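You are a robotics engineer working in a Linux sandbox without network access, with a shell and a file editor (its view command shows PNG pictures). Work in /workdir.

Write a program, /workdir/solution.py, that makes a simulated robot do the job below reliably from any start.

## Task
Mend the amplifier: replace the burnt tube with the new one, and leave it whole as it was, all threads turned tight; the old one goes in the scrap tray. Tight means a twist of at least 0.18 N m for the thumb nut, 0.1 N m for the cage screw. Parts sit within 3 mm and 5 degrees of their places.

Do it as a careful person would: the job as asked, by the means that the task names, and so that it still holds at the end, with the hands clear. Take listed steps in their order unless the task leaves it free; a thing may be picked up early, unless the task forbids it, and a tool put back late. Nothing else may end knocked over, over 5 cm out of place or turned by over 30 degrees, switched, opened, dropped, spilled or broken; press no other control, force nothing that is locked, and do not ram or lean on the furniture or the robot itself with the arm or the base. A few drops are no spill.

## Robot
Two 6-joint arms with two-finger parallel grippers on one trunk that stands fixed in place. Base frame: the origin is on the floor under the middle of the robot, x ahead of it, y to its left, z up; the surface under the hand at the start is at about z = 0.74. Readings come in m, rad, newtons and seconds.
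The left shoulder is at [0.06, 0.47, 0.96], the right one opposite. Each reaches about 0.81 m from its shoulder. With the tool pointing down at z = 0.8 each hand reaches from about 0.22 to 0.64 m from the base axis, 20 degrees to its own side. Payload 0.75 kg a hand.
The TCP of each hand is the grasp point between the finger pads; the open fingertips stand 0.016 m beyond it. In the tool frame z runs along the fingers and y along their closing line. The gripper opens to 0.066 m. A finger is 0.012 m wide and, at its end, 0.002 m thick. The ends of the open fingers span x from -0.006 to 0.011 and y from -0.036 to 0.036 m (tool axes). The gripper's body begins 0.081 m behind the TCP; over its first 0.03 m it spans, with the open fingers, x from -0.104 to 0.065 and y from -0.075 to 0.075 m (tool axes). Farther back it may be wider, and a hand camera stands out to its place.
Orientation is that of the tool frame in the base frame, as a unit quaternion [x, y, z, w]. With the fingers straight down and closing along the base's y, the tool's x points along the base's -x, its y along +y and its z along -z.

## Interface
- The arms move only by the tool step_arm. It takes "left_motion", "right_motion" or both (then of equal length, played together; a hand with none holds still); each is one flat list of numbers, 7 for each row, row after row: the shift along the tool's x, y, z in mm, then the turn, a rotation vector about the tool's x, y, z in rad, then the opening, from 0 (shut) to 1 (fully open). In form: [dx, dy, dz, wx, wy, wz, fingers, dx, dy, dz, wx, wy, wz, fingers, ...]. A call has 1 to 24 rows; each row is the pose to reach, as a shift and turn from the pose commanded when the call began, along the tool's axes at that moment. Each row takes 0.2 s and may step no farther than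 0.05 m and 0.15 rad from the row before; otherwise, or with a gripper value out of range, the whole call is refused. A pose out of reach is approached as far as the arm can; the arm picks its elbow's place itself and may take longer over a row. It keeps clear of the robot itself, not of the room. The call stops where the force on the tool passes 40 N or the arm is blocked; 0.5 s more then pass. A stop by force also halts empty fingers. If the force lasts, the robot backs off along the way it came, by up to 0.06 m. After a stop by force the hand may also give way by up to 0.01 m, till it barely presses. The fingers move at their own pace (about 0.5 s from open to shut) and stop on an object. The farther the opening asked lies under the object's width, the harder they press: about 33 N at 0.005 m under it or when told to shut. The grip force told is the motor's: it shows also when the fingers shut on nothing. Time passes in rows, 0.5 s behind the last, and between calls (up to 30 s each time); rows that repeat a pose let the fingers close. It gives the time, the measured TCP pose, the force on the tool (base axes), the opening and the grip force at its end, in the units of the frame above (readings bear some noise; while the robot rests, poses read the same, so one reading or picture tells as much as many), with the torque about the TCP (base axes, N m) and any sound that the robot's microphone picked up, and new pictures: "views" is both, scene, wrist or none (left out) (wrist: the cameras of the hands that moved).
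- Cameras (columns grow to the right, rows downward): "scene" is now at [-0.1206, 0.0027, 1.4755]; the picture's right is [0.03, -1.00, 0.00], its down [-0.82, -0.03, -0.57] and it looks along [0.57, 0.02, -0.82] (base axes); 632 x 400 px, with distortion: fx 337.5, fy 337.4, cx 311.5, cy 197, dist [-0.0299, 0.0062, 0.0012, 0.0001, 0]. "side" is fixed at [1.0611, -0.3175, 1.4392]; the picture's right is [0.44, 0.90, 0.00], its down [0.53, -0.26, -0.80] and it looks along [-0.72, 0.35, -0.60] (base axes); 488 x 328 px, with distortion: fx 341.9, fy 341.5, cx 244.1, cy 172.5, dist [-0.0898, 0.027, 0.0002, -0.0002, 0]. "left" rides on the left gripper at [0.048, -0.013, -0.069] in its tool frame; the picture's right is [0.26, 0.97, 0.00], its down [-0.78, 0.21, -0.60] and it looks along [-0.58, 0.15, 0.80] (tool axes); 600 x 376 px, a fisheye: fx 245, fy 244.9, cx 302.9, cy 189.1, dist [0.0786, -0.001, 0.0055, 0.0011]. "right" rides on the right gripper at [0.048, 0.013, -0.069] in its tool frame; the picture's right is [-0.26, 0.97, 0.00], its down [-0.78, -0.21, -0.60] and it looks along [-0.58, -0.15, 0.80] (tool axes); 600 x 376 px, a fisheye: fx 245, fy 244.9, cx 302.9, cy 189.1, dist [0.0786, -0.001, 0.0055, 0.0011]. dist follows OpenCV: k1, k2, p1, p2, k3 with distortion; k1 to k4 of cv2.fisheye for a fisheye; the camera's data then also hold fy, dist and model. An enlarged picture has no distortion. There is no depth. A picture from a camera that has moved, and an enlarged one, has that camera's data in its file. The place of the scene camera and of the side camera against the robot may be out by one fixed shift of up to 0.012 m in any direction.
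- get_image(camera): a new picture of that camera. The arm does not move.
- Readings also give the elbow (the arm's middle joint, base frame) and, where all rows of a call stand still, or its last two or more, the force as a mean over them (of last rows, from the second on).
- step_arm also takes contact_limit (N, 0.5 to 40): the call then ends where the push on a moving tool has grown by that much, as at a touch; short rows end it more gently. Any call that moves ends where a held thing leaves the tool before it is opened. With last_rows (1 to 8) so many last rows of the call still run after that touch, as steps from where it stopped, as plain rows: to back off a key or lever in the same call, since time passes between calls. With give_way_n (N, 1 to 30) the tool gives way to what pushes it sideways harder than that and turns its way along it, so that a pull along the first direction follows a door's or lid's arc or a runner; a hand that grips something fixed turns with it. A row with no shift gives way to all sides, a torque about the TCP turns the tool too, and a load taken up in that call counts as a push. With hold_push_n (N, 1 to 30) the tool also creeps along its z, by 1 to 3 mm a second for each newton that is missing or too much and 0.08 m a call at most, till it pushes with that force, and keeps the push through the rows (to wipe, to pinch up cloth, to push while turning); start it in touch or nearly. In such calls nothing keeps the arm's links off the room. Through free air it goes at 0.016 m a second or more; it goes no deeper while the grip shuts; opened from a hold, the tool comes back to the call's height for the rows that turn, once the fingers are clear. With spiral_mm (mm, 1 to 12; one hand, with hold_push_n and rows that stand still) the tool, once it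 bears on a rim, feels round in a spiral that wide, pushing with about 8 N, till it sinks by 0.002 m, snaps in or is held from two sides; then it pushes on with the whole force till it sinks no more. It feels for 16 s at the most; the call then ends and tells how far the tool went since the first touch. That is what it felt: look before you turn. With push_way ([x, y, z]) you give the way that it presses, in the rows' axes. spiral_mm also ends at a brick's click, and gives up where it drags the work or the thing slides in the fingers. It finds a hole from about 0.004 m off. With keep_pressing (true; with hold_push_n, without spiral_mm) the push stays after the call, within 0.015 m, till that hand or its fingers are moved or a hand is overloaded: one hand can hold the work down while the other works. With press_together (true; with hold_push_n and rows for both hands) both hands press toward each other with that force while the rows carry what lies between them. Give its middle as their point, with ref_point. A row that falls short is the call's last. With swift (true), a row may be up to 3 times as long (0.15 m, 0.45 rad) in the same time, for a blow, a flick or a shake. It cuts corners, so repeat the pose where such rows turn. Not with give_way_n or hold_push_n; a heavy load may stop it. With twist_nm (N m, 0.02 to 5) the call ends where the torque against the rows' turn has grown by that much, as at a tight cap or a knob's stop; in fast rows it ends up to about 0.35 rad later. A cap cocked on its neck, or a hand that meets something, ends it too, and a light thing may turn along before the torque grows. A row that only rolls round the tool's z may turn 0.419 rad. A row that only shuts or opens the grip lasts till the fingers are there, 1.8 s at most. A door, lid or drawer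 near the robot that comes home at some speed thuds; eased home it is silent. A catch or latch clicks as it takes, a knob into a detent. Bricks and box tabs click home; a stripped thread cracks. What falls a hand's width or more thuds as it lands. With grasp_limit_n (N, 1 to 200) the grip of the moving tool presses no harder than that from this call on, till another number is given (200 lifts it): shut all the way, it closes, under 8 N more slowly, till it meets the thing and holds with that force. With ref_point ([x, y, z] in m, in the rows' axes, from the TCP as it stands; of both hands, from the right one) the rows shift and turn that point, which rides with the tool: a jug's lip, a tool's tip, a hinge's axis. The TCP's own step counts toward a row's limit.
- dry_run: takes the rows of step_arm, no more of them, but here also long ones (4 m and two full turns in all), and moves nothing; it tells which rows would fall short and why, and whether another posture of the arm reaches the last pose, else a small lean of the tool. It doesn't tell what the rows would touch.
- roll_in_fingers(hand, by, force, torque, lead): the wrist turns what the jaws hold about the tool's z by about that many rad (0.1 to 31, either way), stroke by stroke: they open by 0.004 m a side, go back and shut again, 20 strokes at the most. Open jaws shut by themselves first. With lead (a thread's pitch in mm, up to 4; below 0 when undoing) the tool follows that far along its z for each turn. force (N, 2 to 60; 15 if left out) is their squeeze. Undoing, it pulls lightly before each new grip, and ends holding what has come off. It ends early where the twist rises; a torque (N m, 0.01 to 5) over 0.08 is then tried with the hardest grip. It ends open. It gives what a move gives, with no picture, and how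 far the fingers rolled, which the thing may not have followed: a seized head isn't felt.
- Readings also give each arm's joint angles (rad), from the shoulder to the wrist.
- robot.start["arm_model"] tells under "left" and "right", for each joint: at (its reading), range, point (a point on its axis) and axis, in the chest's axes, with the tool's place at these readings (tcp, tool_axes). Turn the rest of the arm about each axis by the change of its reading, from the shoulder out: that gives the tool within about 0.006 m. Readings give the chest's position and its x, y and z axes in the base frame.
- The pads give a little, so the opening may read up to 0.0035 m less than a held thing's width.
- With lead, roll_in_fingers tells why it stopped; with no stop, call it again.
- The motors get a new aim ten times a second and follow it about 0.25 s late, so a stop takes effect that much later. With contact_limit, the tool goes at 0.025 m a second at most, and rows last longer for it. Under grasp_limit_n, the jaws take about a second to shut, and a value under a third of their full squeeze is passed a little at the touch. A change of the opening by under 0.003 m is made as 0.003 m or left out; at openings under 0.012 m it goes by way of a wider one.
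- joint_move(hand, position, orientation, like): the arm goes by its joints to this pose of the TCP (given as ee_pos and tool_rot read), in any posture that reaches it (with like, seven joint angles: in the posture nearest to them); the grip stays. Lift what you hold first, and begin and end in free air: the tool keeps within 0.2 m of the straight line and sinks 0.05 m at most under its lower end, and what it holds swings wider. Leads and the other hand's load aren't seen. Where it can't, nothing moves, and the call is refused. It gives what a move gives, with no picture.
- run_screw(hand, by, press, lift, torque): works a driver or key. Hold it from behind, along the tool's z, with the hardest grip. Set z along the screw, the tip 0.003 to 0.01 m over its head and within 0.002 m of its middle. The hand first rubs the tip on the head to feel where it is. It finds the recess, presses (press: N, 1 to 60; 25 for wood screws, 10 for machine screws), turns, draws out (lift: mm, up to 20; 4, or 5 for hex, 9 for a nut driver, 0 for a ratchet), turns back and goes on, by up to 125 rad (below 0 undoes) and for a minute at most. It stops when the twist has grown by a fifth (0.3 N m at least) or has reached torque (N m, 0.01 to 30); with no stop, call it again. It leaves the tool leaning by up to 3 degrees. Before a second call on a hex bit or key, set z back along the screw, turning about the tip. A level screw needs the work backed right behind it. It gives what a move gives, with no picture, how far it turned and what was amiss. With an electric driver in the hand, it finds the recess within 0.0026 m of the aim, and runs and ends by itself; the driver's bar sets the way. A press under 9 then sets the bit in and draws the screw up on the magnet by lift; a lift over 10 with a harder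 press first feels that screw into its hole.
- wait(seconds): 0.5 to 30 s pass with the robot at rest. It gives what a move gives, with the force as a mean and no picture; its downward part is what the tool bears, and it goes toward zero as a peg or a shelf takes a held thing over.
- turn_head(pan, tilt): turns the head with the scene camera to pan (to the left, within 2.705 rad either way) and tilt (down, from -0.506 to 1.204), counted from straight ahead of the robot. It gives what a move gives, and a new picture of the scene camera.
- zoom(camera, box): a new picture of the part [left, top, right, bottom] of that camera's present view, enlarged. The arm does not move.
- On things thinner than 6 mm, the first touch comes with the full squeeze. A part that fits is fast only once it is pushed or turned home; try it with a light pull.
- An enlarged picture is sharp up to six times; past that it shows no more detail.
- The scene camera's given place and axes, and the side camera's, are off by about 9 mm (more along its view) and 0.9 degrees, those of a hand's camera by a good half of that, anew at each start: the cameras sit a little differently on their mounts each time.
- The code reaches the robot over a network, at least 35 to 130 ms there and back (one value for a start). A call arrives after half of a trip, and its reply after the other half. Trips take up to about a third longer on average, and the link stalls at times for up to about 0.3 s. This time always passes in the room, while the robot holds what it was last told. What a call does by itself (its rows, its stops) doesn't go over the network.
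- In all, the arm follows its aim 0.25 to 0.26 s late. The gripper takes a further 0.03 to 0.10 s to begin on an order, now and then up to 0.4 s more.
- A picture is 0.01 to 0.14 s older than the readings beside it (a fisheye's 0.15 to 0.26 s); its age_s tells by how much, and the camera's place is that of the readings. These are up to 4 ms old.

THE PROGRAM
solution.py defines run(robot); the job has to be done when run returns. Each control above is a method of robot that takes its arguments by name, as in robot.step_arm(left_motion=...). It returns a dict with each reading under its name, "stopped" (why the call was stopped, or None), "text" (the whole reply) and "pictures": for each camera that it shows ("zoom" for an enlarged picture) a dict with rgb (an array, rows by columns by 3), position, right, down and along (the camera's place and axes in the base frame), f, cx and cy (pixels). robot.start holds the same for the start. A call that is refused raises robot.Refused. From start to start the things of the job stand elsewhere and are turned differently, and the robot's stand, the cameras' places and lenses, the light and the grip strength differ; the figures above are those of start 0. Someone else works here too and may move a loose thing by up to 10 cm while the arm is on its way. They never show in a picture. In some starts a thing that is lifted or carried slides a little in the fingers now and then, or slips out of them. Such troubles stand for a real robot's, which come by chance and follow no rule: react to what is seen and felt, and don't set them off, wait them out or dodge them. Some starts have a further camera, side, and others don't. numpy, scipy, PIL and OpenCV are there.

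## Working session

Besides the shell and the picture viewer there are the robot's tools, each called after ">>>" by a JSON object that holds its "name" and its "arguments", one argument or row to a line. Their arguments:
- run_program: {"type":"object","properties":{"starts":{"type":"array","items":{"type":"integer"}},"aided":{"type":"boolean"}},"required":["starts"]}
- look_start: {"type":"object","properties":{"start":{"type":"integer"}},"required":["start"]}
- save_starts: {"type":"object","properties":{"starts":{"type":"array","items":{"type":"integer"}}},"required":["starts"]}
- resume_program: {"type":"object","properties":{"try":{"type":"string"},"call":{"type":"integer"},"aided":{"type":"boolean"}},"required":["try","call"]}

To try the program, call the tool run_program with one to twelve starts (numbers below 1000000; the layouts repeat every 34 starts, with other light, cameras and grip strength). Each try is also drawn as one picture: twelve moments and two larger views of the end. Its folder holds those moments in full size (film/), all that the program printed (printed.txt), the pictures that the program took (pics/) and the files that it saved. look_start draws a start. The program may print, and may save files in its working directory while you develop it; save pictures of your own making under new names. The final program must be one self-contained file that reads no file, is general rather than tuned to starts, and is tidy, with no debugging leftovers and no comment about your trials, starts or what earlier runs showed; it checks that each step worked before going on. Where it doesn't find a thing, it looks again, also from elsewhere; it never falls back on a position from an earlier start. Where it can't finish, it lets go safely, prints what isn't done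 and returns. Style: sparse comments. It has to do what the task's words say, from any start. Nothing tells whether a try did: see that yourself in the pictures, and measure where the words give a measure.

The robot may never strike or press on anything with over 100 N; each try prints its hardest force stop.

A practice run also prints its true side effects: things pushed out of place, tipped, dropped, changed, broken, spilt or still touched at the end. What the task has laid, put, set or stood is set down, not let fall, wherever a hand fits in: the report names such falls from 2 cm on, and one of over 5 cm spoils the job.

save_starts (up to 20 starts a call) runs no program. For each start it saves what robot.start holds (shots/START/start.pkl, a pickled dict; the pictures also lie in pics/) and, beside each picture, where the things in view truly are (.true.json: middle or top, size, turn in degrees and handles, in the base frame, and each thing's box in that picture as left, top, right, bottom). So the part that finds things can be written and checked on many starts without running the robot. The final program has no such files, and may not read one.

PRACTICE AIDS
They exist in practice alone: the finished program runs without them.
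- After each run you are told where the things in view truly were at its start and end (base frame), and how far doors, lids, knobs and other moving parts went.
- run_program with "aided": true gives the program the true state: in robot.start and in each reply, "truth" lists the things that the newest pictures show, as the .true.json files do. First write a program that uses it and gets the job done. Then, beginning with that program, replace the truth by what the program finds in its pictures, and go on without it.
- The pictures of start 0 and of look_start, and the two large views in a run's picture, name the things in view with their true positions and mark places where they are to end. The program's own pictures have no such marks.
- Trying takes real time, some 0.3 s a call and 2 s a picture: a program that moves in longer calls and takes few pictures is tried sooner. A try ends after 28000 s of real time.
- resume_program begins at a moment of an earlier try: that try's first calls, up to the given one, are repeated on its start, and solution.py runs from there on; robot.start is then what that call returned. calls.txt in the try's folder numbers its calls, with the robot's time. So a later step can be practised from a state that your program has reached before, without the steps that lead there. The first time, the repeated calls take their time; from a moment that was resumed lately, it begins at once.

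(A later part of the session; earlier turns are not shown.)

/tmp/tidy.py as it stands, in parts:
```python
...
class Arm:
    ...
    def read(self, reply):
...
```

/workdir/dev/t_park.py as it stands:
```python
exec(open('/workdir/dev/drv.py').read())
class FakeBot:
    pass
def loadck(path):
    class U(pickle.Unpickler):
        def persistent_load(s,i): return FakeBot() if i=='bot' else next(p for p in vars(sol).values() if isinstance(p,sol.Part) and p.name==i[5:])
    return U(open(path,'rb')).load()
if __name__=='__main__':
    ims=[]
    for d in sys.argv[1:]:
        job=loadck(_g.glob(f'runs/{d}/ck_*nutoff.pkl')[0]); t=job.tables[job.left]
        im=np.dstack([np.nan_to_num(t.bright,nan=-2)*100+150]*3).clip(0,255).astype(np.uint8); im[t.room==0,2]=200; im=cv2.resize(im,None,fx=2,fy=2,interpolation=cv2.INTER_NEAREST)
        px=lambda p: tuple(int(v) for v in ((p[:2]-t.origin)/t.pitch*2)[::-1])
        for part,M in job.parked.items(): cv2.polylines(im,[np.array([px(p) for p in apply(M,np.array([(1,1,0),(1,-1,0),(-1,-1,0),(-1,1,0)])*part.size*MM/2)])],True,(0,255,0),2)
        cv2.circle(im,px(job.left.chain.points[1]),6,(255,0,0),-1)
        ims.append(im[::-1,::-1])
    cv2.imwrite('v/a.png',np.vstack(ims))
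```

```bash
cd /workdir && python - <<'E'
s=open('/workdir/dev/t_park.py').read().split("if __name__")[0]+open('/tmp/t9.py').read().split('\n',1)[1].split("if __name__")[0]
open('/workdir/dev/ck.py','w').write(s)
E
sed -i "1s#.*#exec(open('/workdir/dev/ck.py').read())#" /tmp/t10.py; python /tmp/t10.py runs/093_start609/ck_368.4_p0.pkl
```

```text
bar [0.28  0.    0.752] -45.085096116298104 0.5574512481689453
[[-1.     -0.      0.0041  0.    ]
 [-0.      1.      0.0015  0.    ]
 [-0.0041  0.0015 -1.      0.021 ]
 [ 0.      0.      0.      1.    ]]
with [0.235 0.075 0.74 ] -0.08509611629810047 5.222074270248413
  bar [ 0.295 -0.06   0.752] -45.085096116298104
without [0.265 0.015 0.74 ] -67.0850961162981 1.4276237487792969
  bar [ 0.295 -0.06   0.752] -45.085096116298104
-180 0 []
-158 0 []
-136 0 []
-114 0 []
-92 0 []
-70 0 []
-48 0 []
-26 0 []
-4 0 []
18 0 []
40 1 [(np.float64(0.0081), [0.235, 0.075])]
62 0 []
84 0 []
106 0 []
128 0 []
150 0 []
172 0 []
```

```bash
cd /workdir && sed -n 640,845p src/g_job.py
```

```text
    def side_view(self, tube):
        return self.cell.zoom(self.right, apply(tube, Z * 0.016), 0.05)

    def take_by_base(self):
        """The right hand takes hold of the tube that the left one presents."""
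        arm, giver = self.right, self.left
        tube, views = giver.pose @ giver.held, []
        grip = lambda back: spun(tube, MEETING[:3, 1]) @ SIDE_GRIP @ shift(0, 0, -back)
        arm.set_grip(OPEN)
        for back, reach in ((0.075, 14), (0.04, 4)):
            arm.travel(grip(back), 1.03 if norm((grip(back) - arm.pose)[:3, 3]) > 0.08 else 0, hold=2)
            views.append(self.side_view(tube))
            tube, merit = self.see_tube(tube_foot_shape, tube, views[::-1], (reach, reach / 2, reach), (0, reach / 2, 0))
        if merit < 0.25:
            raise Trouble('the tube is not in the left hand')
        arm.go(grip(0), step=0.015)
        arm.hover(grip(0), within=1.2 * MM)
        arm.set_grip(0)
        if not arm.holds(BASE):
            raise Trouble('the right hand did not get hold')
        arm.held = inv(arm.pose) @ tube
        arm.held[1, 3] = 0

    def withdraw(self, arm, back=0.05):
        arm.set_grip(OPEN)
        arm.go(arm.pose @ shift(0, 0, -back), step=0.015, hold=1)

    def hand_to_right(self):
        self.present(self.left)
        self.take_by_base()
        self.withdraw(self.left)
        self.rest(self.left)

    def bring_down(self, spots, boxes, width):
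        """Lower the right hand's tube till it lies at one of some level poses."""
        arm, hand, ways = self.right, hand_points(width + 0.01), []
        held = spun(arm.held, Z) @ shift(0, 0, 0.03)
        for spot in spots:
            for pitch in np.radians([0, -12, 12, -24, 24]):
                for roll in np.radians(range(-45, 46, 15)):
                    pose = spot @ frame(rot(Y * (1.62 + pitch)) @ rot(Z * (roll - np.pi / 2))) @ inv(held)
                    points = apply(pose, np.vstack([apply(arm.held, TUBE_POINTS), hand]))
                    up = spot[2, 3] - points[:, 2].min()
                    ways.append((up + 0.004 * abs(roll) - 2 * min(clearance(points + Z * up, boxes), 0.01), moved(pose, Z * up)))
        pose = self.first_possible(arm, ways)
        if pose is None:
            raise Trouble('the right hand cannot lay the tube there')
        arm.travel(arm.raised(pose, 0.05), HIGH, step=0.02)
        arm.hover(moved(pose, Z * 0.036), within=2.5 * MM)
        if arm.lower(pose, 0.003) > 0.012:
            arm.go(arm.raised(pose, 0.06))
            raise Trouble('something is in the way of the tube')

    def lay_down(self, width):
        """Lay the right hand's tube on bare table."""
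        arm, boxes = self.right, self.obstacles(self.right)
        spots = sorted(self.tables[arm].free_spots(90, 60, np.arange(8) * np.pi / 4, 0.02),
                       key=lambda spot: 0.3 * norm(spot[0][:2, 3] - (0.36, -0.34)) - min(spot[1], 0.05))
        self.bring_down([spot for spot, _ in spots if clearance(spot[None, :3, 3], boxes) > 0.07][:24], boxes, width)
        arm.let_go(width + 0.01, 0.05)

    def first_possible(self, arm, ways):
        """Of some costs and poses near the table, the cheapest pose that the hand can take, or None."""
        asked = 0
        for _, pose in sorted(ways, key=lambda way: way[0]):
            if asked < 60 and all(arm.reaches(moved(pose, Z * up)) for up in (0, 0.05)):
                asked += 1
                if arm.allowed(pose):
                    return pose
        return None

    def locate_tray(self):
        """The tray as it stands now, seen past the tube in the right hand."""
        arm = self.right
        see = lambda views: find_tray(self.table_in(arm, views, TABLE + 0.032), views)
        tray, merit = see(self.views[arm])
        if merit > 0.35:
            yaw = heading(tray[:3, 3] - arm.chain.points[1]) - np.pi / 2
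            arm.travel(arm.leaned(frame(down(yaw), tray[:3, 3] + Z * 0.21) @ shift(0.01, -0.14, 0)), HIGH, hold=2)
            tray, merit = see([self.cell.look(arm)])
        if merit < 0.45:
            tray, merit = see(self.survey(arm))
        if merit < 0.35:
            raise Trouble('the scrap tray is not in sight')
        return tray

    def scrap_tube(self):
        arm, tray = self.right, self.locate_tray()
        rim = [box(tray, size, np.multiply(middle, (s, s, 1))) for s in (1, -1) for size, middle in (((6, 140, 32), (52, 0, -16)), ((110, 6, 32), (0, 67, -16)))]
        spots = [tray @ flat_pose(0, y, -0.028, yaw) for yaw in np.arange(12) * np.pi / 6 for y in (0, 0.014, -0.014)]
        self.bring_down(spots, rim + self.obstacles(arm), BASE)
        view = self.cell.look(arm)
        floor = apply(tray, np.mgrid[-0.046:0.047:0.004, -0.062:0.063:0.004, -0.028:-0.027].reshape(3, -1).T)
        uv = view.project(floor[view.inside(view.project(floor)) & ~view.hides(floor)])
        _, green, blue = np.log(view.sample(view.rgb, uv) + 14.0).T
        note('yellow', len(uv), np.percentile(green - blue - self.tables[arm].tint[1], [10, 30, 50, 90]))
        if np.mean(green - blue - self.tables[arm].tint[1] > 0.25) < 0.7:
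            arm.go(arm.raised(arm.pose, 0.06))
            raise Trouble('the scrap tray is not under the tube')
        arm.let_go(BASE + 0.01, 0.05)

    def locate_tube(self, views, skip):
        """A loose tube, checked by a close look, and a map of the table round it; skip tells where not to look in a map."""
        arm, refuted = self.right, []
        xy = self.tables[arm].xy
        for attempt in range(8):
            allowed = np.all([norm(xy - arm.chain.points[1, :2]) < 0.68] + [norm(xy - spot) > 0.03 for spot in refuted], 0)
            table = self.table_in(arm, views, TABLE + 0.015)
            guess = find_tube(table, views, allowed & ~skip(table))[0]
            for _ in range(2 * (guess is not None)):
                spot = apply(guess, Z * 0.03)
                refuted.append(spot[:2])
                close = self.look_about(arm, spot, 0.93)
                table = self.table_in(arm, close, TABLE + 0.015)
                guess, merit = find_tube(table, close, allowed & ~skip(table) & (norm(xy - spot[:2]) < 0.14))
                note('close', merit)
                if guess is None:
                    break
                if norm((apply(guess, Z * 0.03) - spot)[:2]) < 0.04:
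                    sharp = [self.cell.zoom(arm, apply(guess, Z * 0.03), 0.055)]
                    if merit + fit(tube_shape, guess, sharp, (2, 2, 2), (2, 2, 0), 0.3)[1] > 0.68:
                        return guess, table
                    break
            if attempt % 2:
                views, refuted = self.survey(arm), refuted if attempt < 5 else []
        raise Trouble('the tube is not in sight')

    def tube_grips(self, tube, table):
        """Costs and poses of the right hand on a loose tube: across its base, or else on its glass."""
        axis = apply(tube, np.outer(np.linspace(-0.01, 0.07, 17), Z))[:, :2]
        apart = norm(table.xy[:, :, None] - axis).min(-1)
        tall = (table.yellow > 0.4) | (table.red > 0.3) | ((table.bright < -0.45) & (table.red + table.yellow < -0.1) & (apart > 0.028))
        heights = TABLE + ndimage.maximum_filter(np.maximum(0.02 * (table.yellow > 0.08), 0.033 * tall) * ~table.amp, 2)
        boxes, ways = self.obstacles(self.right), []
        other = apply(END_GRIP, hand_points(0.045))
        for site, width, extra in ((0.0, BASE, 0.0), (0.034, GLASS, 0.012)):
            hand = hand_points(width + 0.012)
            for pitch in np.radians([0, -15, 15, -30, 30, -50]):
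                for flip in (0, np.pi):
                    grip = shift(0, 0, site) @ SIDE_GRIP @ about(PADS, Y * pitch) @ about(PADS, Z * flip)
                    if not site and norm(apply(grip, hand)[:, None] - apply(frame(rot(Z * np.pi / 2)), other)).min() < 0.015:
                        continue
                    for roll in np.radians(range(-180, 180, 12)):
                        for back in (0, 0.004, 0.007):
                            pose = spun(tube, -Z) @ frame(rot(Z * roll)) @ grip @ shift(0, 0, -back)
                            if pose[2, 2] < -0.62:
                                points = apply(pose, hand)
                                crowding = max(0, (table.at(heights, points) - points[:, 2]).max() + 0.002) + max(0, 0.01 - clearance(points, boxes))
                                ways.append((3 * crowding + extra + 0.3 * back + 0.006 * norm(pose[:2, 2]) + 0.0003 * flip, pose))
        return ways

    def take_up(self, tube, table):
        """Lift a loose tube with the right hand; tells whether that holds it by its base."""
        arm = self.right
        pose = self.first_possible(arm, self.tube_grips(tube, table))
        if pose is None:
            raise Trouble('the right hand cannot get at the tube')
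        width = BASE if apply(inv(tube) @ pose, PADS)[2] < 0.025 else GLASS
        note('grip', width, np.degrees(pose[:2, 2]).round(1), (inv(tube) @ pose)[:3].round(3).tolist())
        self.grasp(arm, pose, tube, width, 0.034, 0.012, 1.5 * MM)
        arm.go(moved(arm.pose, Z * 0.03), step=0.008, hold=1)
        return width == BASE

    def last_views(self):
        """Pictures in which to look for a loose tube first."""
        self.rest(self.left)
        return self.views[self.right] if self.cell.fallen is None else self.look_about(self.right, self.cell.fallen[:3, 3], 0.96)

    def pick_tube(self):
        """Get the new tube into the right hand, by its base."""
        views = self.last_views()
        for _ in range(3):
            if self.take_up(*self.locate_tube(views, lambda table: table.tray)):
                return
            self.lay_down(GLASS)
            views = self.look_about(self.right, self.right.pose[:3, 3], 0.95)
        raise Trouble('the base of the new tube is out of reach')

    def take_by_top(self, grip=None):
        """The left hand takes hold of the tube that the right one presents."""
        arm, giver = self.left, self.right
        tube, views = giver.pose @ giver.held, []
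        arm.set_grip(OPEN)
        away = spun(tube, MEETING[:3, 0]) @ END_GRIP @ shift(0, 0, -0.045)
        if norm((arm.pose - away)[:3, 3]) > 0.06:
            arm.travel(away, 1.05)
        else:
            arm.go(arm.rolled(away, arm.q[5]))
        for roll in arm.three_rolls():
            arm.roll(roll, hold=1)
            views.append(self.cell.zoom(arm, apply(tube, Z * 0.04), 0.045))
        seen, merit = self.see_tube(tube_shape, tube, views, (10, 10, 10), (8, 8, 0), 0.5)
        if merit < 0.35:
            raise Trouble('the tube is not in the right hand')
        # Views from above tell little of the distance, so that is mostly taken from the other hand, which yields a little.
        tube = seen @ shift(0, 0, -0.7 * (inv(tube) @ seen)[2, 3] - 0.0025)
        pose = arm.rolled(tube @ END_GRIP @ shift(0.003, 0, 0), arm.q[5]) @ shift(-0.003, 0, 0) if grip is None else tube @ grip
        arm.roll(arm.need(pose)[5])
        arm.go(pose, step=0.015)
        arm.hover(pose, within=1.0 * MM)
        arm.set_grip(0)
        if not arm.holds(GLASS):
            raise Trouble('the left hand did not get hold')
        arm.held = inv(arm.pose) @ tube
```

```bash
cd /workdir && sed -n '/===== new/,$p' runs/093_start605/log.txt | grep -v "^#   miss\| zoom \|get_image\|dry_run" | grep -n "" | cut -c1-175 | sed -n 1,46p; sed -n '/===== new/,$p' runs/093_start605/log.txt | grep "^# " | grep -v "miss\|fit" | cut -c1-200 | head -60
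```

```text
1:# ===== new
2:317 623.5 l go<travel<rest n=1 tip=[ 300.1  379.6 1042.8] tilt=[-0.3  0. ] q6=-0.183 bend=1.73 w=66.1 sq=0 F=[ 5.8 -1.6 -0.7] 
3:# fit1084 tube_shape v=4 at [256.4 -46.  756.7] moved [  6.  -11.1  -1.3] [0.2 1.3 6.8] merit 0.36
4:# fit1085 tube_shape v=4 at [256.1 -46.6 757.1] moved [-0.3 -0.6  0.4] [ 0.4  0.6 -1.5] merit 0.38
5:# fit1086 tube_shape v=4 at [255.9 -47.8 758.6] moved [ 8.9 -7.9  0.7] [0.5 1.4 3.9] merit 0.37
6:# fit1087 tube_shape v=4 at [256.  -48.  758.6] moved [ 0.1 -0.2 -0. ] [0.3 0.6 0.3] merit 0.38
7:# fit1088 tube_shape v=4 at [255.4 -49.6 760.2] moved [11.9 -4.8  2.3] [0.8 1.5 2.3] merit 0.38
8:# fit1089 tube_shape v=4 at [255.7 -49.3 760.3] moved [0.3 0.3 0.1] [0.3 0.5 0.2] merit 0.38
9:# fit1090 tube_shape v=4 at [197.5  -8.6 759.5] moved [ 7.9 -1.5  1.6] [-0.2 -1.3  6.3] merit 0.52
10:# fit1091 tube_shape v=4 at [198.   -8.6 760. ] moved [ 0.5 -0.1  0.5] [-0.2 -0.4 -0.3] merit 0.53
11:# fit1092 tube_shape v=4 at [198.1  -7.4 759.3] moved [ 5.  -5.3  1.3] [-0.4 -1.3  4.6] merit 0.52
12:# fit1093 tube_shape v=4 at [198.3  -7.9 759.8] moved [ 0.2 -0.5  0.5] [-0.2 -0.5  0.5] merit 0.53
13:# fit1094 tube_shape v=4 at [199.1  -5.  758.8] moved [ 2.6 -7.8  0.8] [-0.5 -0.6 -1.1] merit 0.49
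14:# fit1095 tube_shape v=4 at [199.9  -6.5 759.6] moved [ 0.8 -1.5  0.8] [-0.1 -0.3  1. ] merit 0.51
15:# fit1096 tube_shape v=4 at [ 324.8 -191.1  759.6] moved [-9.7 -5.4  1.6] [ 0.6 -0.6  1.8] merit 0.18
16:# fit1097 tube_shape v=4 at [ 324.8 -190.9  759.8] moved [0.  0.3 0.2] [ 0.2 -0.4 -0.7] merit 0.18
17:# fit1098 tube_shape v=4 at [ 322.9 -187.5  759.1] moved [-8.1 -6.7  1.2] [ 0.3 -0.9 -2.6] merit 0.18
18:# fit1099 tube_shape v=4 at [ 322.3 -188.3  759.1] moved [-0.6 -0.7 -0. ] [ 0.2 -0.4 -0.8] merit 0.19
19:# fit1100 tube_shape v=4 at [ 319.2 -182.8  757.7] moved [-8.4 -6.9 -0.2] [-0.1 -1.2 -7.6] merit 0.21
20:# fit1101 tube_shape v=4 at [ 319.4 -183.1  757.7] moved [ 0.2 -0.2 -0. ] [ 0.4 -0.5  1.2] merit 0.21
21:# fit1102 tube_shape v=4 at [ 384.4 -144.   758.1] moved [ 2.9 -5.7  0.1] [-0.   0.8 -4.6] merit 0.26
22:# fit1103 tube_shape v=4 at [ 386.1 -144.8  757.8] moved [ 1.7 -0.9 -0.3] [ 0.1  1.2 -8.4] merit 0.33
23:# fit1104 tube_shape v=4 at [ 386.7 -145.8  757.5] moved [ 1.7 -2.6 -0.5] [  0.1   2.3 -14.1] merit 0.34
24:# fit1105 tube_shape v=4 at [ 386.7 -146.4  757.1] moved [ 0.1 -0.6 -0.3] [-0.2  0.6 -0.8] merit 0.37
25:# fit1106 tube_shape v=4 at [ 386.9 -146.5  757.3] moved [-1.5  1.5 -0.7] [ -0.1   2.6 -15. ] merit 0.37
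26:# fit1107 tube_shape v=4 at [ 387.  -146.6  757.2] moved [ 0.1 -0.1 -0.1] [-0.1  0.4 -0.7] merit 0.37
27:# fit1108 tube_shape v=4 at [ 508.9 -640.3  756.2] moved [-1.4 -1.1 -1.8] [ 1.2 -0.3 -6.3] merit 0.26
28:# fit1109 tube_shape v=4 at [ 508.4 -640.7  755.6] moved [-0.4 -0.4 -0.6] [ 0.4 -0.1 -2.2] merit 0.28
29:# fit1110 tube_shape v=4 at [ 502.5 -634.3  756.8] moved [-2.   6.5 -1.1] [0.4 0.3 2. ] merit 0.21
30:# fit1111 tube_shape v=4 at [ 503.  -634.2  757. ] moved [0.4 0.1 0.2] [0.3 0.1 0.1] merit 0.20
31:# fit1112 tube_shape v=4 at [ 496.9 -637.4  757. ] moved [-1.8  4.9 -1. ] [-0.1  0.1  1.4] merit 0.20
32:# fit1113 tube_shape v=4 at [ 496.8 -636.8  757. ] moved [-0.1  0.6  0. ] [ 0.1  0.  -0.1] merit 0.20
33:# fit1114 tube_shape v=4 at [ 479.6 -574.7  757.1] moved [-2.1  4.1 -0.9] [ 0.4 -0.   1.2] merit 0.16
34:# fit1115 tube_shape v=4 at [ 479.4 -574.7  756.5] moved [-0.1  0.  -0.5] [0.3 0.  0.6] merit 0.17
35:# fit1116 tube_shape v=4 at [ 484.6 -572.7  758.2] moved [-2.9  4.6  0.2] [ 0.7  0.5 -3.4] merit 0.17
36:# fit1117 tube_shape v=4 at [ 484.2 -572.7  758.3] moved [-0.4 -0.1  0.1] [0.2 0.  0.3] merit 0.16
37:# fit1118 tube_shape v=4 at [ 496.4 -577.4  758.9] moved [ 3.1 -1.7  0.9] [-0.4 -0.9  7.9] merit 0.23
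38:# fit1119 tube_shape v=4 at [ 496.6 -577.9  759.2] moved [ 0.2 -0.5  0.3] [-0.2 -0.3  1.9] merit 0.24
39:# fit1120 tube_shape v=4 at [ 652.1 -512.8  758.5] moved [ 3.8 -3.3  0.6] [-0.5  1.1  9.3] merit 0.30
40:# fit1121 tube_shape v=4 at [ 652.4 -512.7  758.4] moved [ 0.3  0.1 -0. ] [-0.   0.2  0.8] merit 0.30
41:# fit1122 tube_shape v=4 at [ 651.8 -515.5  758.6] moved [ 6.  -0.6  0.7] [0.  1.6 7.5] merit 0.30
42:# fit1123 tube_shape v=4 at [ 652.3 -514.9  758.6] moved [ 0.5  0.5 -0.1] [0.1 0.3 0.9] merit 0.30
43:# fit1124 tube_shape v=4 at [ 650.4 -524.9  758.6] moved [ 7.1 -4.6  0.7] [ 0.4  0.5 -1.5] merit 0.29
44:# fit1125 tube_shape v=4 at [ 650.6 -525.3  758.4] moved [ 0.2 -0.4 -0.2] [ 0.  -0.  -0.5] merit 0.30
45:# fit1126 tube_shape v=4 at [ 580.3 -494.   757.3] moved [-3.3 -1.4 -0.7] [-0.   0.9 -4.4] merit 0.22
46:# fit1127 tube_shape v=4 at [ 580.4 -494.7  756.9] moved [ 0.  -0.7 -0.3] [0.2 0.3 0.3] merit 0.23
# ===== new
# close 0.5294632556784244
# grip 0.026 [-10.2  19.3] [[-0.253, -0.208, 0.945, -0.008], [-0.054, 0.978, 0.201, -0.002], [-0.966, -0.0, -0.259, 0.048]]
# close 0.27778498684408515
# close 0.10317780497409632
# close 0.23186853296974172
# close 0.37979701274445415
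# close 0.4074474279260782
# close 0.1664671902300553
# close 0.18201152054537525
# close 0.2582225589087727
# close 0.1987629351829845
# close 0.15451528218281038
# close 0.1912283496315616
# close 0.0
# close 0.33107593954980913
# close 0.2071941790347001
# close 0.2760530021878705
# close 0.21607134560305313
# close 0.3217509484626055
# close 0.4154139614711778
# close 0.43908362927124556
# close 0.18770300002285997
# close 0.0
# close 0.2630282698182454
# close 0.37781390974278306
# close 0.300639566671478
# close 0.4199187386640889
# grip 0.026 [ -0.6 -36.8] [[-0.08, -0.995, -0.067, 0.001], [-0.762, 0.105, -0.639, 0.005], [0.643, 0.0, -0.766, 0.045]]
# close 0.3187133448159741
# close 0.10654318157987773
# close 0.12789524964884752
# close 0.40135064075289345
# close 0.3779877818031581
# grip 0.033 [19.  20.8] [[0.235, 0.422, 0.876, -0.011], [0.109, -0.906, 0.408, -0.005], [0.966, -0.0, -0.259, 0.01]]
# close 0.2790870984125463
# close 0.2081739360266825
# close 0.33184505761089955
# close 0.2928452455646735
# close 0.36683349394589526
# close 0.3133636160778593
# close 0.26018127591581514
# close 0.31870075687472166
# close 0.2557262941337986
# close 0.12544167931748704
# close 0.0
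# close 0.37192849841895265
# close 0.25431742968084914
```

View /workdir/runs/093_start605/film.png

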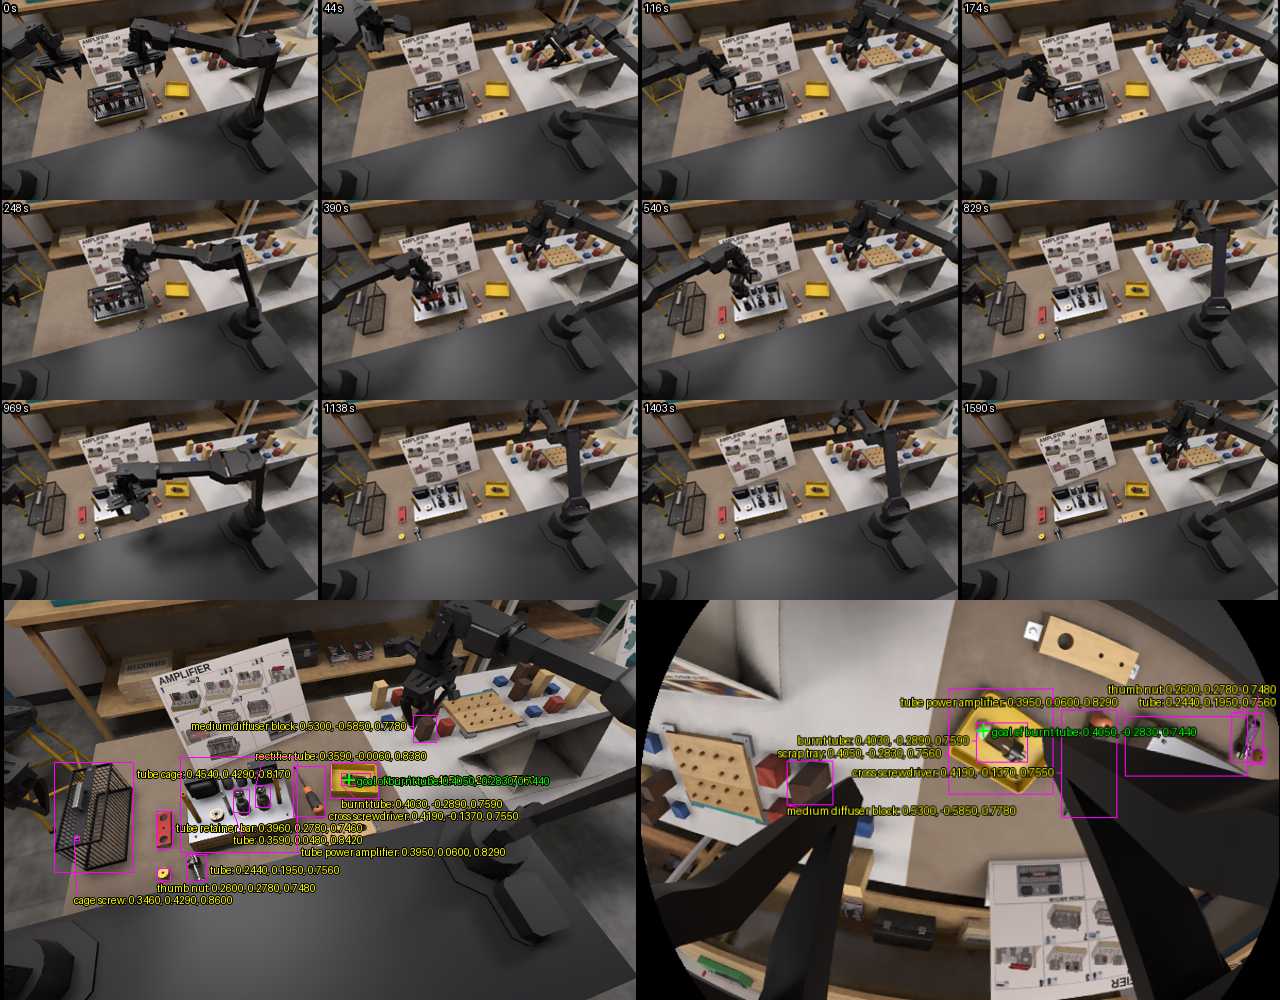

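```bash
cd /workdir && sed -n '/===== new/,$p' runs/093_start605/log.txt | grep -v "^#   miss\| zoom \|get_image\|dry_run\|^# fit" | cut -c1-215 > /tmp/l.txt; sed -n 1,26p /tmp/l.txt; echo ...; grep -n -B9 -A1 "TROUBLE the fingers did\|TROUBLE something is in" /tmp/l.txt | cut -c1-200
```

```text
# ===== new
317 623.5 l go<travel<rest n=1 tip=[ 300.1  379.6 1042.8] tilt=[-0.3  0. ] q6=-0.183 bend=1.73 w=66.1 sq=0 F=[ 5.8 -1.6 -0.7] 
318 628.1 r set_grip<look_about<locate_tube n=1 tip=[ 299.  -382.6 1041.3] tilt=[-0.3 -0. ] q6=-0.141 bend=1.72 w=66.1 sq=0 F=[11.1  5.2  7.1] 
319 633.6 r go<travel<look_about n=24 tip=[224.8 -21.6 932.6] tilt=[-0.2  0. ] q6=-2.103 bend=1.11 w=66.1 sq=0 F=[1.  2.5 5.9] 
320 634.7 r go<travel<look_about n=2 tip=[224.6 -22.3 930.8] tilt=[-0.2 -0.1] q6=-2.103 bend=1.11 w=66.1 sq=0 F=[1.6 3.  6.4] 
322 636.9 r roll<look_about<locate_tube n=7 tip=[223.9 -22.6 927.1] tilt=[-0.1 -0.1] q6=-0.002 bend=1.12 w=66.1 sq=0 F=[-1.6 -0.1  2.2] 
324 639.0 r roll<look_about<locate_tube n=7 tip=[223.3 -23.7 927. ] tilt=[-0.2 -0.5] q6=2.091 bend=1.12 w=66.1 sq=0 F=[-0.7  0.8  2. ] 
# close 0.5294632556784244
# grip 0.026 [-10.2  19.3] [[-0.253, -0.208, 0.945, -0.008], [-0.054, 0.978, 0.201, -0.002], [-0.966, -0.0, -0.259, 0.048]]
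331 644.8 r set_grip<grasp<take_up n=1 tip=[223.1 -23.7 925.7] tilt=[-0.2 -0.5] q6=2.099 bend=1.13 w=38.1 sq=0 F=[-2.3 -7.7 -0.3] 
332 648.5 r go<travel<grasp n=15 tip=[237.4 -30.1 796. ] tilt=[-11.6  16. ] q6=1.264 bend=1.50 w=38.1 sq=0 F=[3.4 2.2 5.4] 
333 650.4 r place<hover<grasp n=6 tip=[236.8 -29.5 782.2] tilt=[-11.3  16.7] q6=1.230 bend=1.52 w=38.1 sq=0 F=[1.4 3.5 5.1] 
334 652.4 r place<hover<grasp n=7 tip=[237.2 -29.5 779.2] tilt=[-11.1  16.8] q6=1.223 bend=1.52 w=38.1 sq=0 F=[2.  2.8 5.4] 
335 654.5 r lower<grasp<take_up n=7 tip=[238.1 -28.3 746.4] tilt=[-10.1  19.3] q6=1.093 bend=1.56 w=38.1 sq=1 F=[ 0.8 -0.5  9.9] 
336 656.5 r place<hover<grasp n=7 tip=[236.2 -27.6 746.6] tilt=[-10.   19.5] q6=1.089 bend=1.57 w=38.1 sq=0 F=[3.  3.8 5.9] 
337 657.5 r set_grip<grasp<take_up n=1 tip=[236.2 -27.9 746.4] tilt=[-10.   19.5] q6=1.087 bend=1.57 w=24.6 sq=32 F=[-3.3 -3.6  6.5] 
338 659.2 r go<take_up<pick_tube n=5 tip=[236.  -30.2 772.7] tilt=[-10.4  19.1] q6=1.149 bend=1.57 w=24.6 sq=32 F=[ 6.4  9.7 -8.4] 
340 663.8 r go<travel<bring_down n=24 tip=[235.5 -30.7 969.2] tilt=[-11.  19.] q6=1.442 bend=1.33 w=0.0 sq=25 F=[2.8 5.3 2.7] heard: thud | stopped in row 11 (right hand): the held thing left the tool; the commanded
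# TROUBLE something has slipped out of the right hand Lost ['fit_new:943', 'pick_tube:815', 'lay_down:699', 'bring_down:688', 'travel:303', 'go:292', 'drive:281', 'play:366']
341 664.8 r set_grip<back_off<attempt n=1 tip=[236.1 -31.4 968.7] tilt=[-10.9  18.8] q6=1.442 bend=1.33 w=30.0 sq=0 F=[-4.1 -7.1 -4.1] 
342 666.3 r go<back_off<attempt n=4 tip=[ 244.4  -44.3 1012. ] tilt=[-10.3  19.6] q6=1.452 bend=1.27 w=30.0 sq=0 F=[-0.9  0.8 -7.5] 
343 667.1 l go<travel<rest n=1 tip=[ 300.1  380.4 1042.3] tilt=[-0.1  0.2] q6=-0.183 bend=1.74 w=66.1 sq=0 F=[-0.3 -1.8  4.5] 
344 668.2 r set_grip<look_about<last_views n=1 tip=[ 244.4  -45.6 1013.9] tilt=[-10.5  19.4] q6=1.453 bend=1.26 w=66.1 sq=0 F=[-2.  -0.8 -7.9] 
345 669.0 joint_move anchor<travel<look_about 
346 671.5 r go<travel<look_about n=9 tip=[199.7 -10.9 960.8] tilt=[-0.2 -0. ] q6=2.093 bend=1.02 w=66.1 sq=0 F=[ 0.8 -0.7  4.2] 
348 673.6 r roll<look_about<last_views n=7 tip=[198.8 -11.2 957.4] tilt=[ 0.1 -0.3] q6=0.004 bend=1.03 w=66.1 sq=0 F=[0.7 0.  4.5] 
...
220-636 1176.4 r lower<grasp<take_up n=8 tip=[ 617.3 -634.1  789.6] tilt=[ -0.7 -36.7] q6=-1.314 bend=0.77 w=38.1 sq=0 F=[ 1.4 -0.1  5. ] 
221-637 1178.5 r place<hover<grasp n=7 tip=[ 618.7 -631.7  789.3] tilt=[ -0.3 -36.8] q6=-1.304 bend=0.77 w=38.1 sq=0 F=[6.3 0.1 4.5] 
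222-638 1180.5 r place<hover<grasp n=7 tip=[ 618.8 -633.5  790.3] tilt=[ -0.6 -36.8] q6=-1.311 bend=0.76 w=38.1 sq=0 F=[0.7 1.2 3.7] 
223-639 1182.6 r place<hover<grasp n=7 tip=[ 616.3 -634.1  785.1] tilt=[ -0.7 -36.7] q6=-1.311 bend=0.78 w=38.1 sq=0 F=[11.2 -0.4  1.5] 
224-640 1184.7 r place<hover<grasp n=7 tip=[ 619.7 -636.5  797.9] tilt=[ -0.3 -36.8] q6=-1.324 bend=0.76 w=38.1 sq=0 F=[5.7 0.5 4.6] 
225-641 1186.7 r place<hover<grasp n=7 tip=[ 619.  -634.9  794.4] tilt=[ -0.3 -36.7] q6=-1.318 bend=0.77 w=38.1 sq=0 F=[6.3 0.4 4. ] 
226-642 1187.8 r set_grip<grasp<take_up n=1 tip=[ 618.7 -635.6  794. ] tilt=[ -0.3 -36.8] q6=-1.316 bend=0.77 w=35.0 sq=32 F=[-7.4  1.   5.5] 
227-643 1189.1 r set_grip<let_go<grasp n=1 tip=[ 618.6 -635.6  793.6] tilt=[ -0.3 -36.8] q6=-1.317 bend=0.77 w=38.1 sq=0 F=[-3.1  0.5  4.7] 
228-644 1190.8 r go<let_go<grasp n=5 tip=[ 619.4 -634.7  834.5] tilt=[ -2.4 -36.3] q6=-1.435 bend=0.68 w=38.1 sq=0 F=[-2.   0.7 -8.8] 
229:# TROUBLE the fingers did not get hold Trouble ['fit_new:943', 'pick_tube:813', 'take_up:800', 'grasp:198']
230-645 1191.8 r set_grip<back_off<attempt n=1 tip=[ 620.  -634.7  837. ] tilt=[ -2.3 -36.3] q6=-1.435 bend=0.67 w=50.1 sq=0 F=[16.  -1.  -7.1] 
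--
273-709 1297.7 r go<travel<grasp n=24 tip=[625.8 -98.6 983.4] tilt=[21.8 20.2] q6=-0.408 bend=0.16 w=45.1 sq=0 F=[-21.6 -11.9  -4.9] 
274-710 1301.0 r go<travel<grasp n=13 tip=[630.2 -90.6 823.7] tilt=[19.1 21.1] q6=-1.341 bend=0.53 w=45.1 sq=1 F=[7.7 3.9 8. ] 
275-711 1303.0 r place<hover<grasp n=7 tip=[626.7 -90.  803.6] tilt=[19.  20.8] q6=-1.344 bend=0.57 w=45.1 sq=0 F=[ 2.4  1.5 11. ] 
276-712 1305.1 r place<hover<grasp n=7 tip=[620.1 -94.8 782. ] tilt=[18.3 20.6] q6=-1.363 bend=0.64 w=44.8 sq=0 F=[2.6 3.7 6.1] 
277-713 1307.4 r place<hover<grasp n=8 tip=[622.2 -97.1 783.9] tilt=[18.2 20.4] q6=-1.356 bend=0.62 w=44.8 sq=0 F=[-3.3 -1.5  6.8] 
278-714 1309.6 r place<hover<grasp n=8 tip=[622.3 -96.5 785.9] tilt=[18.2 20.3] q6=-1.351 bend=0.61 w=45.1 sq=0 F=[-7.7 -4.5  3. ] 
279-715 1311.9 r place<hover<grasp n=8 tip=[623.5 -95.4 790. ] tilt=[18.3 20.2] q6=-1.344 bend=0.60 w=45.1 sq=0 F=[0.4 0.3 4.7] 
280-716 1314.0 r lower<grasp<take_up n=7 tip=[626.2 -92.6 763.1] tilt=[19.6 21.2] q6=-1.374 bend=0.63 w=45.1 sq=0 F=[3.9 2.9 8.4] 
281-717 1315.2 r go<grasp<take_up n=3 tip=[622.3 -96.3 795.8] tilt=[17.2 19.5] q6=-1.328 bend=0.56 w=45.1 sq=0 F=[ 2.4  0.4 -8.9] 
282:# TROUBLE something is in the way of the fingers Trouble ['fit_new:943', 'pick_tube:813', 'take_up:800', 'grasp:192']
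283-718 1316.2 r set_grip<back_off<attempt n=1 tip=[622.8 -95.7 798.2] tilt=[17.3 19.6] q6=-1.328 bend=0.55 w=57.1 sq=0 F=[-3.  -2.7 -7.4] 
```

```bash
cd /workdir && sed -n 225,395p src/b_arm.py
```

```text
        run[[0, 3]] += np.where(np.abs(run[[0, 3]]) < 0.004, [0.005, -0.005 * np.sign(J[:3, 0] @ J[:3, 3])], 0)
        self.lead = np.clip(-4 * run, -BAND, BAND)
        goal = self.aim_for(pose)
        start = goal + run - 2 * self.lead
        path = self.between(self.aim, np.r_[start[:5], self.aim[5]])
        path += [path[-1]] + self.rolling(path[-1], start[5])
        self.drive(path + self.between(start, goal, 0.02), hold=1)
        miss = apply(pose, point) - apply(self.pose, point)
        if not self.adrift:
            gain = np.interp(np.abs(miss), [0.5 * MM, 2 * MM], [0.4, 0.9]) * np.where(miss * self.miss < -4 * MM ** 2, 0.55, 1)
            self.bias, self.miss = np.clip(self.bias + gain * miss, -0.015, 0.015), miss
        return miss

    def hover(self, pose, height=0.0, point=TIPS, within=0.9 * MM, upright=0.6):
        """Place the hand till the miss is small; upright is the weight of a miss in height."""
        last = 0.0
        for _ in range(7):
            miss = self.place(self.above(pose, height, point), point)
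            rests = max(miss[2], last) < -MM and abs(miss[2] - last) < 0.3 * MM
            if rests or norm(miss * [1, 1, upright]) < within:
                return
            last = miss[2]

    def lower(self, pose, beyond=0.0, point=TIPS, step=3 * MM):
        """Go on down from a hover, aiming beyond a pose; tells how far above the pose the hand has stayed."""
        self.drive(self.between(self.aim, self.aim_for(self.above(pose, -beyond, point)), step), hold=1)
        return self.height(point) - apply(pose, point)[2]

    def feel_in(self, force=8):
        """Press down and feel round in a spiral till the held thing sinks."""
        self.cell.play({self: [self.aim] * 2}, hold_push_n=force, spiral_mm=4, push_way=(-self.pose[2, :3]).tolist())
        self.aim, self.adrift = self.q.copy(), True

    def height(self, point=TIPS):
        return apply(self.pose, point)[2]

    def bear(self, force, point=TIPS):
        """The aim at which the hand stays where it is and pushes down with a force (up, below zero)."""
        way = -np.sign(self.chain.jacobian(self.q)[1][2]) * [0, 1, 1, 0, 0, 0]
        return self.q + self.sag(self.q, -Z * force, point) + way * BAND * np.clip(force / 2, -1, 1)

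    def push(self, force, point=TIPS, hold=0):
        self.cell.play({self: self.between(self.aim, self.bear(force, point), 0.008, 0.04)}, hold=hold)

    def route(self, *poses, step=0.03, turn=0.12):
        path, last = [], self.q
        for pose in poses:
            q = self.need(pose)
            path += self.between(last, q, step, turn)
            last = q
        path = self.led(path)
        return self.between(self.aim, path[0], 0.035, 0.13) + path[1:]

    def drive(self, path, hold=0):
        """Play aims that have to be followed to their end."""
        for _ in range(5):
            row = self.cell.play({self: path}, hold)
            if not self.cell.cut:
                return
            # Near full stretch the joints' friction alone can read as a blow.
            if self.q[2] - self.chain.straight > 0.75:
                break
            rest = path[min(row, len(path)) - 1:]
            path = self.between(self.aim, rest[0]) + rest[1:]
        raise Trouble(self.cell.cut)

    def go(self, *poses, step=0.03, hold=0):
        self.drive(self.route(*poses, step=step), hold)

    def travel(self, pose, over, step=0.03, hold=0):
        """Up, across with the fingertips no lower than over, and down."""
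        stops = [self.raised(M, over - apply(M, TIPS)[2]) for M in (self.pose, pose) if apply(M, TIPS)[2] < over - 0.003]
        if self.adrift:
            if self.height() < over - 0.003:
                self.go(stops.pop(0), step=step)
            self.cell.anchor(self, self.q + self.sag(self.q))
        if norm((pose - self.pose)[:3, 3]) > 0.1:
            self.bias = np.zeros(3)
        self.go(*stops, pose, step=step, hold=hold)

    def set_grip(self, width):
        self.grip = float(np.clip(width / OPEN, 0, 1))
        if width:
            self.load, self.held = np.zeros(3), None
        self.cell.play({self: [self.aim]})

    def let_go(self, opening, height=0.04):
        self.set_grip(opening)
        self.go(self.above(self.pose, height), step=0.012)

    def holds(self, width):
        """Whether the fingers are shut on something of about that width."""
        return self.squeeze > 5 and width - 4 * MM < self.width < width + 2 * MM

    def between(self, a, b, step=0.03, turn=0.12):
        """Joint values along the straight line from joints a to joints b."""
        A, B = self.chain.forward(a), self.chain.forward(b)
        count = max(norm(B[:3, 3] - A[:3, 3]) / step, np.abs(b - a).max() / turn, 1)
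        while True:
            path = []
            for t in np.linspace(0, 1, int(np.ceil(count)) + 1)[1:]:
                q = a + (b - a) * t
                line = frame(self.chain.forward(q)[:3, :3], A[:3, 3] + (B[:3, 3] - A[:3, 3]) * t)
                exact = self.chain.solve(line, q)
                path.append(exact if self.chain.margin(exact) > 0 else q)
            poses = [A] + [self.chain.forward(q) for q in path]
            steps = np.array([gap(P, Q) for P, Q in zip(poses, poses[1:])])
            if norm(steps[:, :3]).max() < 0.04 and norm(steps[:, 3:]).max() < 0.135:
                return path
            count *= 1.25


class Cell:
    """The robot: both arms and the head camera."""

    def __init__(self, robot):
        self.robot, self.cut, self.snapped, self.fallen = robot, '', False, None
        self.arms = self.left, self.right = Arm(self, 'left'), Arm(self, 'right')
        self.head = View(robot.start['pictures']['scene'])

    def call(self, name, **arguments):
        reply = getattr(self.robot, name)(**arguments)
        if 'left_ee_pos' in reply:
            self.snapped |= any(line.startswith('heard') and 'snap' in line for line in reply['text'].splitlines())
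            for arm in self.arms:
                arm.read(reply)
        return reply

    def play(self, paths, hold=0, **options):
        """Send joint aims to one or both arms; tells the number of the last row that was begun."""
        length = max(len(p) for p in paths.values()) + hold
        paths = {arm: list(p) + [p[-1]] * (length - len(p)) for arm, p in paths.items()}
        for i in range(0, length, 24):
            rows = {f'{arm.side}_motion': arm.rows(p[i:i + 24], arm.grip) for arm, p in paths.items()}
            reply = self.call('step_arm', **rows, **options)
            self.cut = (reply['stopped'] or 'out of reach' * ('out of reach' in reply['text'])).split(';')[0]
            for arm, p in paths.items():
                arm.aim = arm.q.copy() if self.cut else p[i:i + 24][-1].copy()
                arm.adrift |= bool(self.cut)
            for arm in self.arms:
                if arm.held is not None and (arm.width < 0.004 or f'({arm.side} hand): the held thing left' in self.cut):
                    raise Lost(arm)
            if self.cut:
                return i + int(row[1] if (row := re.search(r'row (\d+)', self.cut)) else 1)
        return length

    def anchor(self, arm, q):
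        """Give the arm an absolute aim, so that the aim is known again."""
        M = arm.chain.forward(q)
        self.call('joint_move', hand=arm.side, position=M[:3, 3].tolist(),
                  orientation=Rotation.from_matrix(M[:3, :3]).as_quat().tolist(), like=np.insert(q, 2, 0).tolist())
        arm.aim, arm.adrift = q.copy(), False

    def turn_head(self, left, downward):
        along = self.head.pose[:3, 2]
        self.head = View(self.call('turn_head', pan=float(heading(along) + left), tilt=float(downward - np.arcsin(along[2])))['pictures']['scene'])

    def look(self, arm):
        view = View(self.call('get_image', camera=arm.side)['pictures'][arm.side], arm)
        view.tube = arm.held
        return view

    def zoom(self, arm, points, radius=0.0):
        """An enlarged picture, by a hand or else by the head, that holds balls of a radius round the points."""
        lens, eye, camera = (arm.lens, arm.pose @ arm.mount, arm.side) if arm else (self.head, self.head.pose, 'scene')
        points = np.atleast_2d(points)[:, None] + radius * np.vstack([eye[:3, :2].T, -eye[:3, :2].T])
        uv = lens.lens(apply(inv(eye), points.reshape(-1, 3)))
        low, high = np.clip(uv.min(0), 0, lens.size - 30), np.clip(uv.max(0), 30, lens.size)
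        high = np.maximum(high, low + 30)
        reply = self.call('zoom', camera=camera, box=[int(v) for v in (*low, *high)])
        return View(reply['pictures']['zoom'], arm)
```

```bash
cd /workdir && for d in runs/07[5-9]_* runs/08[0-9]_* runs/090_* runs/093_*; do if [ -f $d/printed.txt ]; then n=${d##*start}; s=$(grep -h "slipped" $d/printed.txt | sed 's/: something has slipped out of the/ </; s/ hand//' | tr '\n' ';'); g=$(grep -h "GAVE UP\|Not done" $d/printed.txt | cut -c1-50); if [ -n "$s$g" ]; then echo "${d#runs/} L$((n%34)) $s => $g"; fi; fi; done; ls -d runs/07[5-9]_* runs/08[0-9]_* runs/090_* runs/093_* | cut -c6-8 | uniq -c | tr '\n' ' '
```

```text
078_start263 L25  => GAVE UP at amp
078_start317 L11 on < left; => 
078_start320 L14 on < left; => 
080_start367 L27  => GAVE UP at baron
080_start373 L33  => GAVE UP at amp
080_start405 L31  => GAVE UP at nuton
081_start351 L11 plug the new tube in < right;put the cage back < left; => 
081_start358 L18 put the thumb nut back < left; => GAVE UP at nuttight
081_start405 L31 plug the new tube in < right; => GAVE UP at new
081_start416 L8  => GAVE UP at baron
081_start418 L10  => GAVE UP at nuton
082_start456 L14 put the cage back < left; => Not done: put the cage back; tighten the left cage
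086_start416 L8 put the retainer bar back < left; => 
087_start358 L18 put the retainer bar back < left; => 
088_start446 L4 take the thumb nut off < left; => GAVE UP at nutoff
088_start453 L11 put the cage back < left; => GAVE UP at cageon
088_start490 L14 put the cage back < left; => GAVE UP at cageon
089_start537 L27 put the cage back < left; => GAVE UP at cageon
089_start558 L14  => GAVE UP at new
090_start589 L11 take the thumb nut off < left; => GAVE UP at d0
093_start605 L27 plug the new tube in < right; => GAVE UP at new
093_start609 L31  => GAVE UP at nutoff
093_start623 L11 put the retainer bar back < left;put the cage back < left; => GAVE UP at d0
      1 075       1 076       6 077       5 078       4 079      10 080      12 081      12 082       2 083       1 084       1 085       1 086       1 087      12 088      12 089      12 090      12 093 
```

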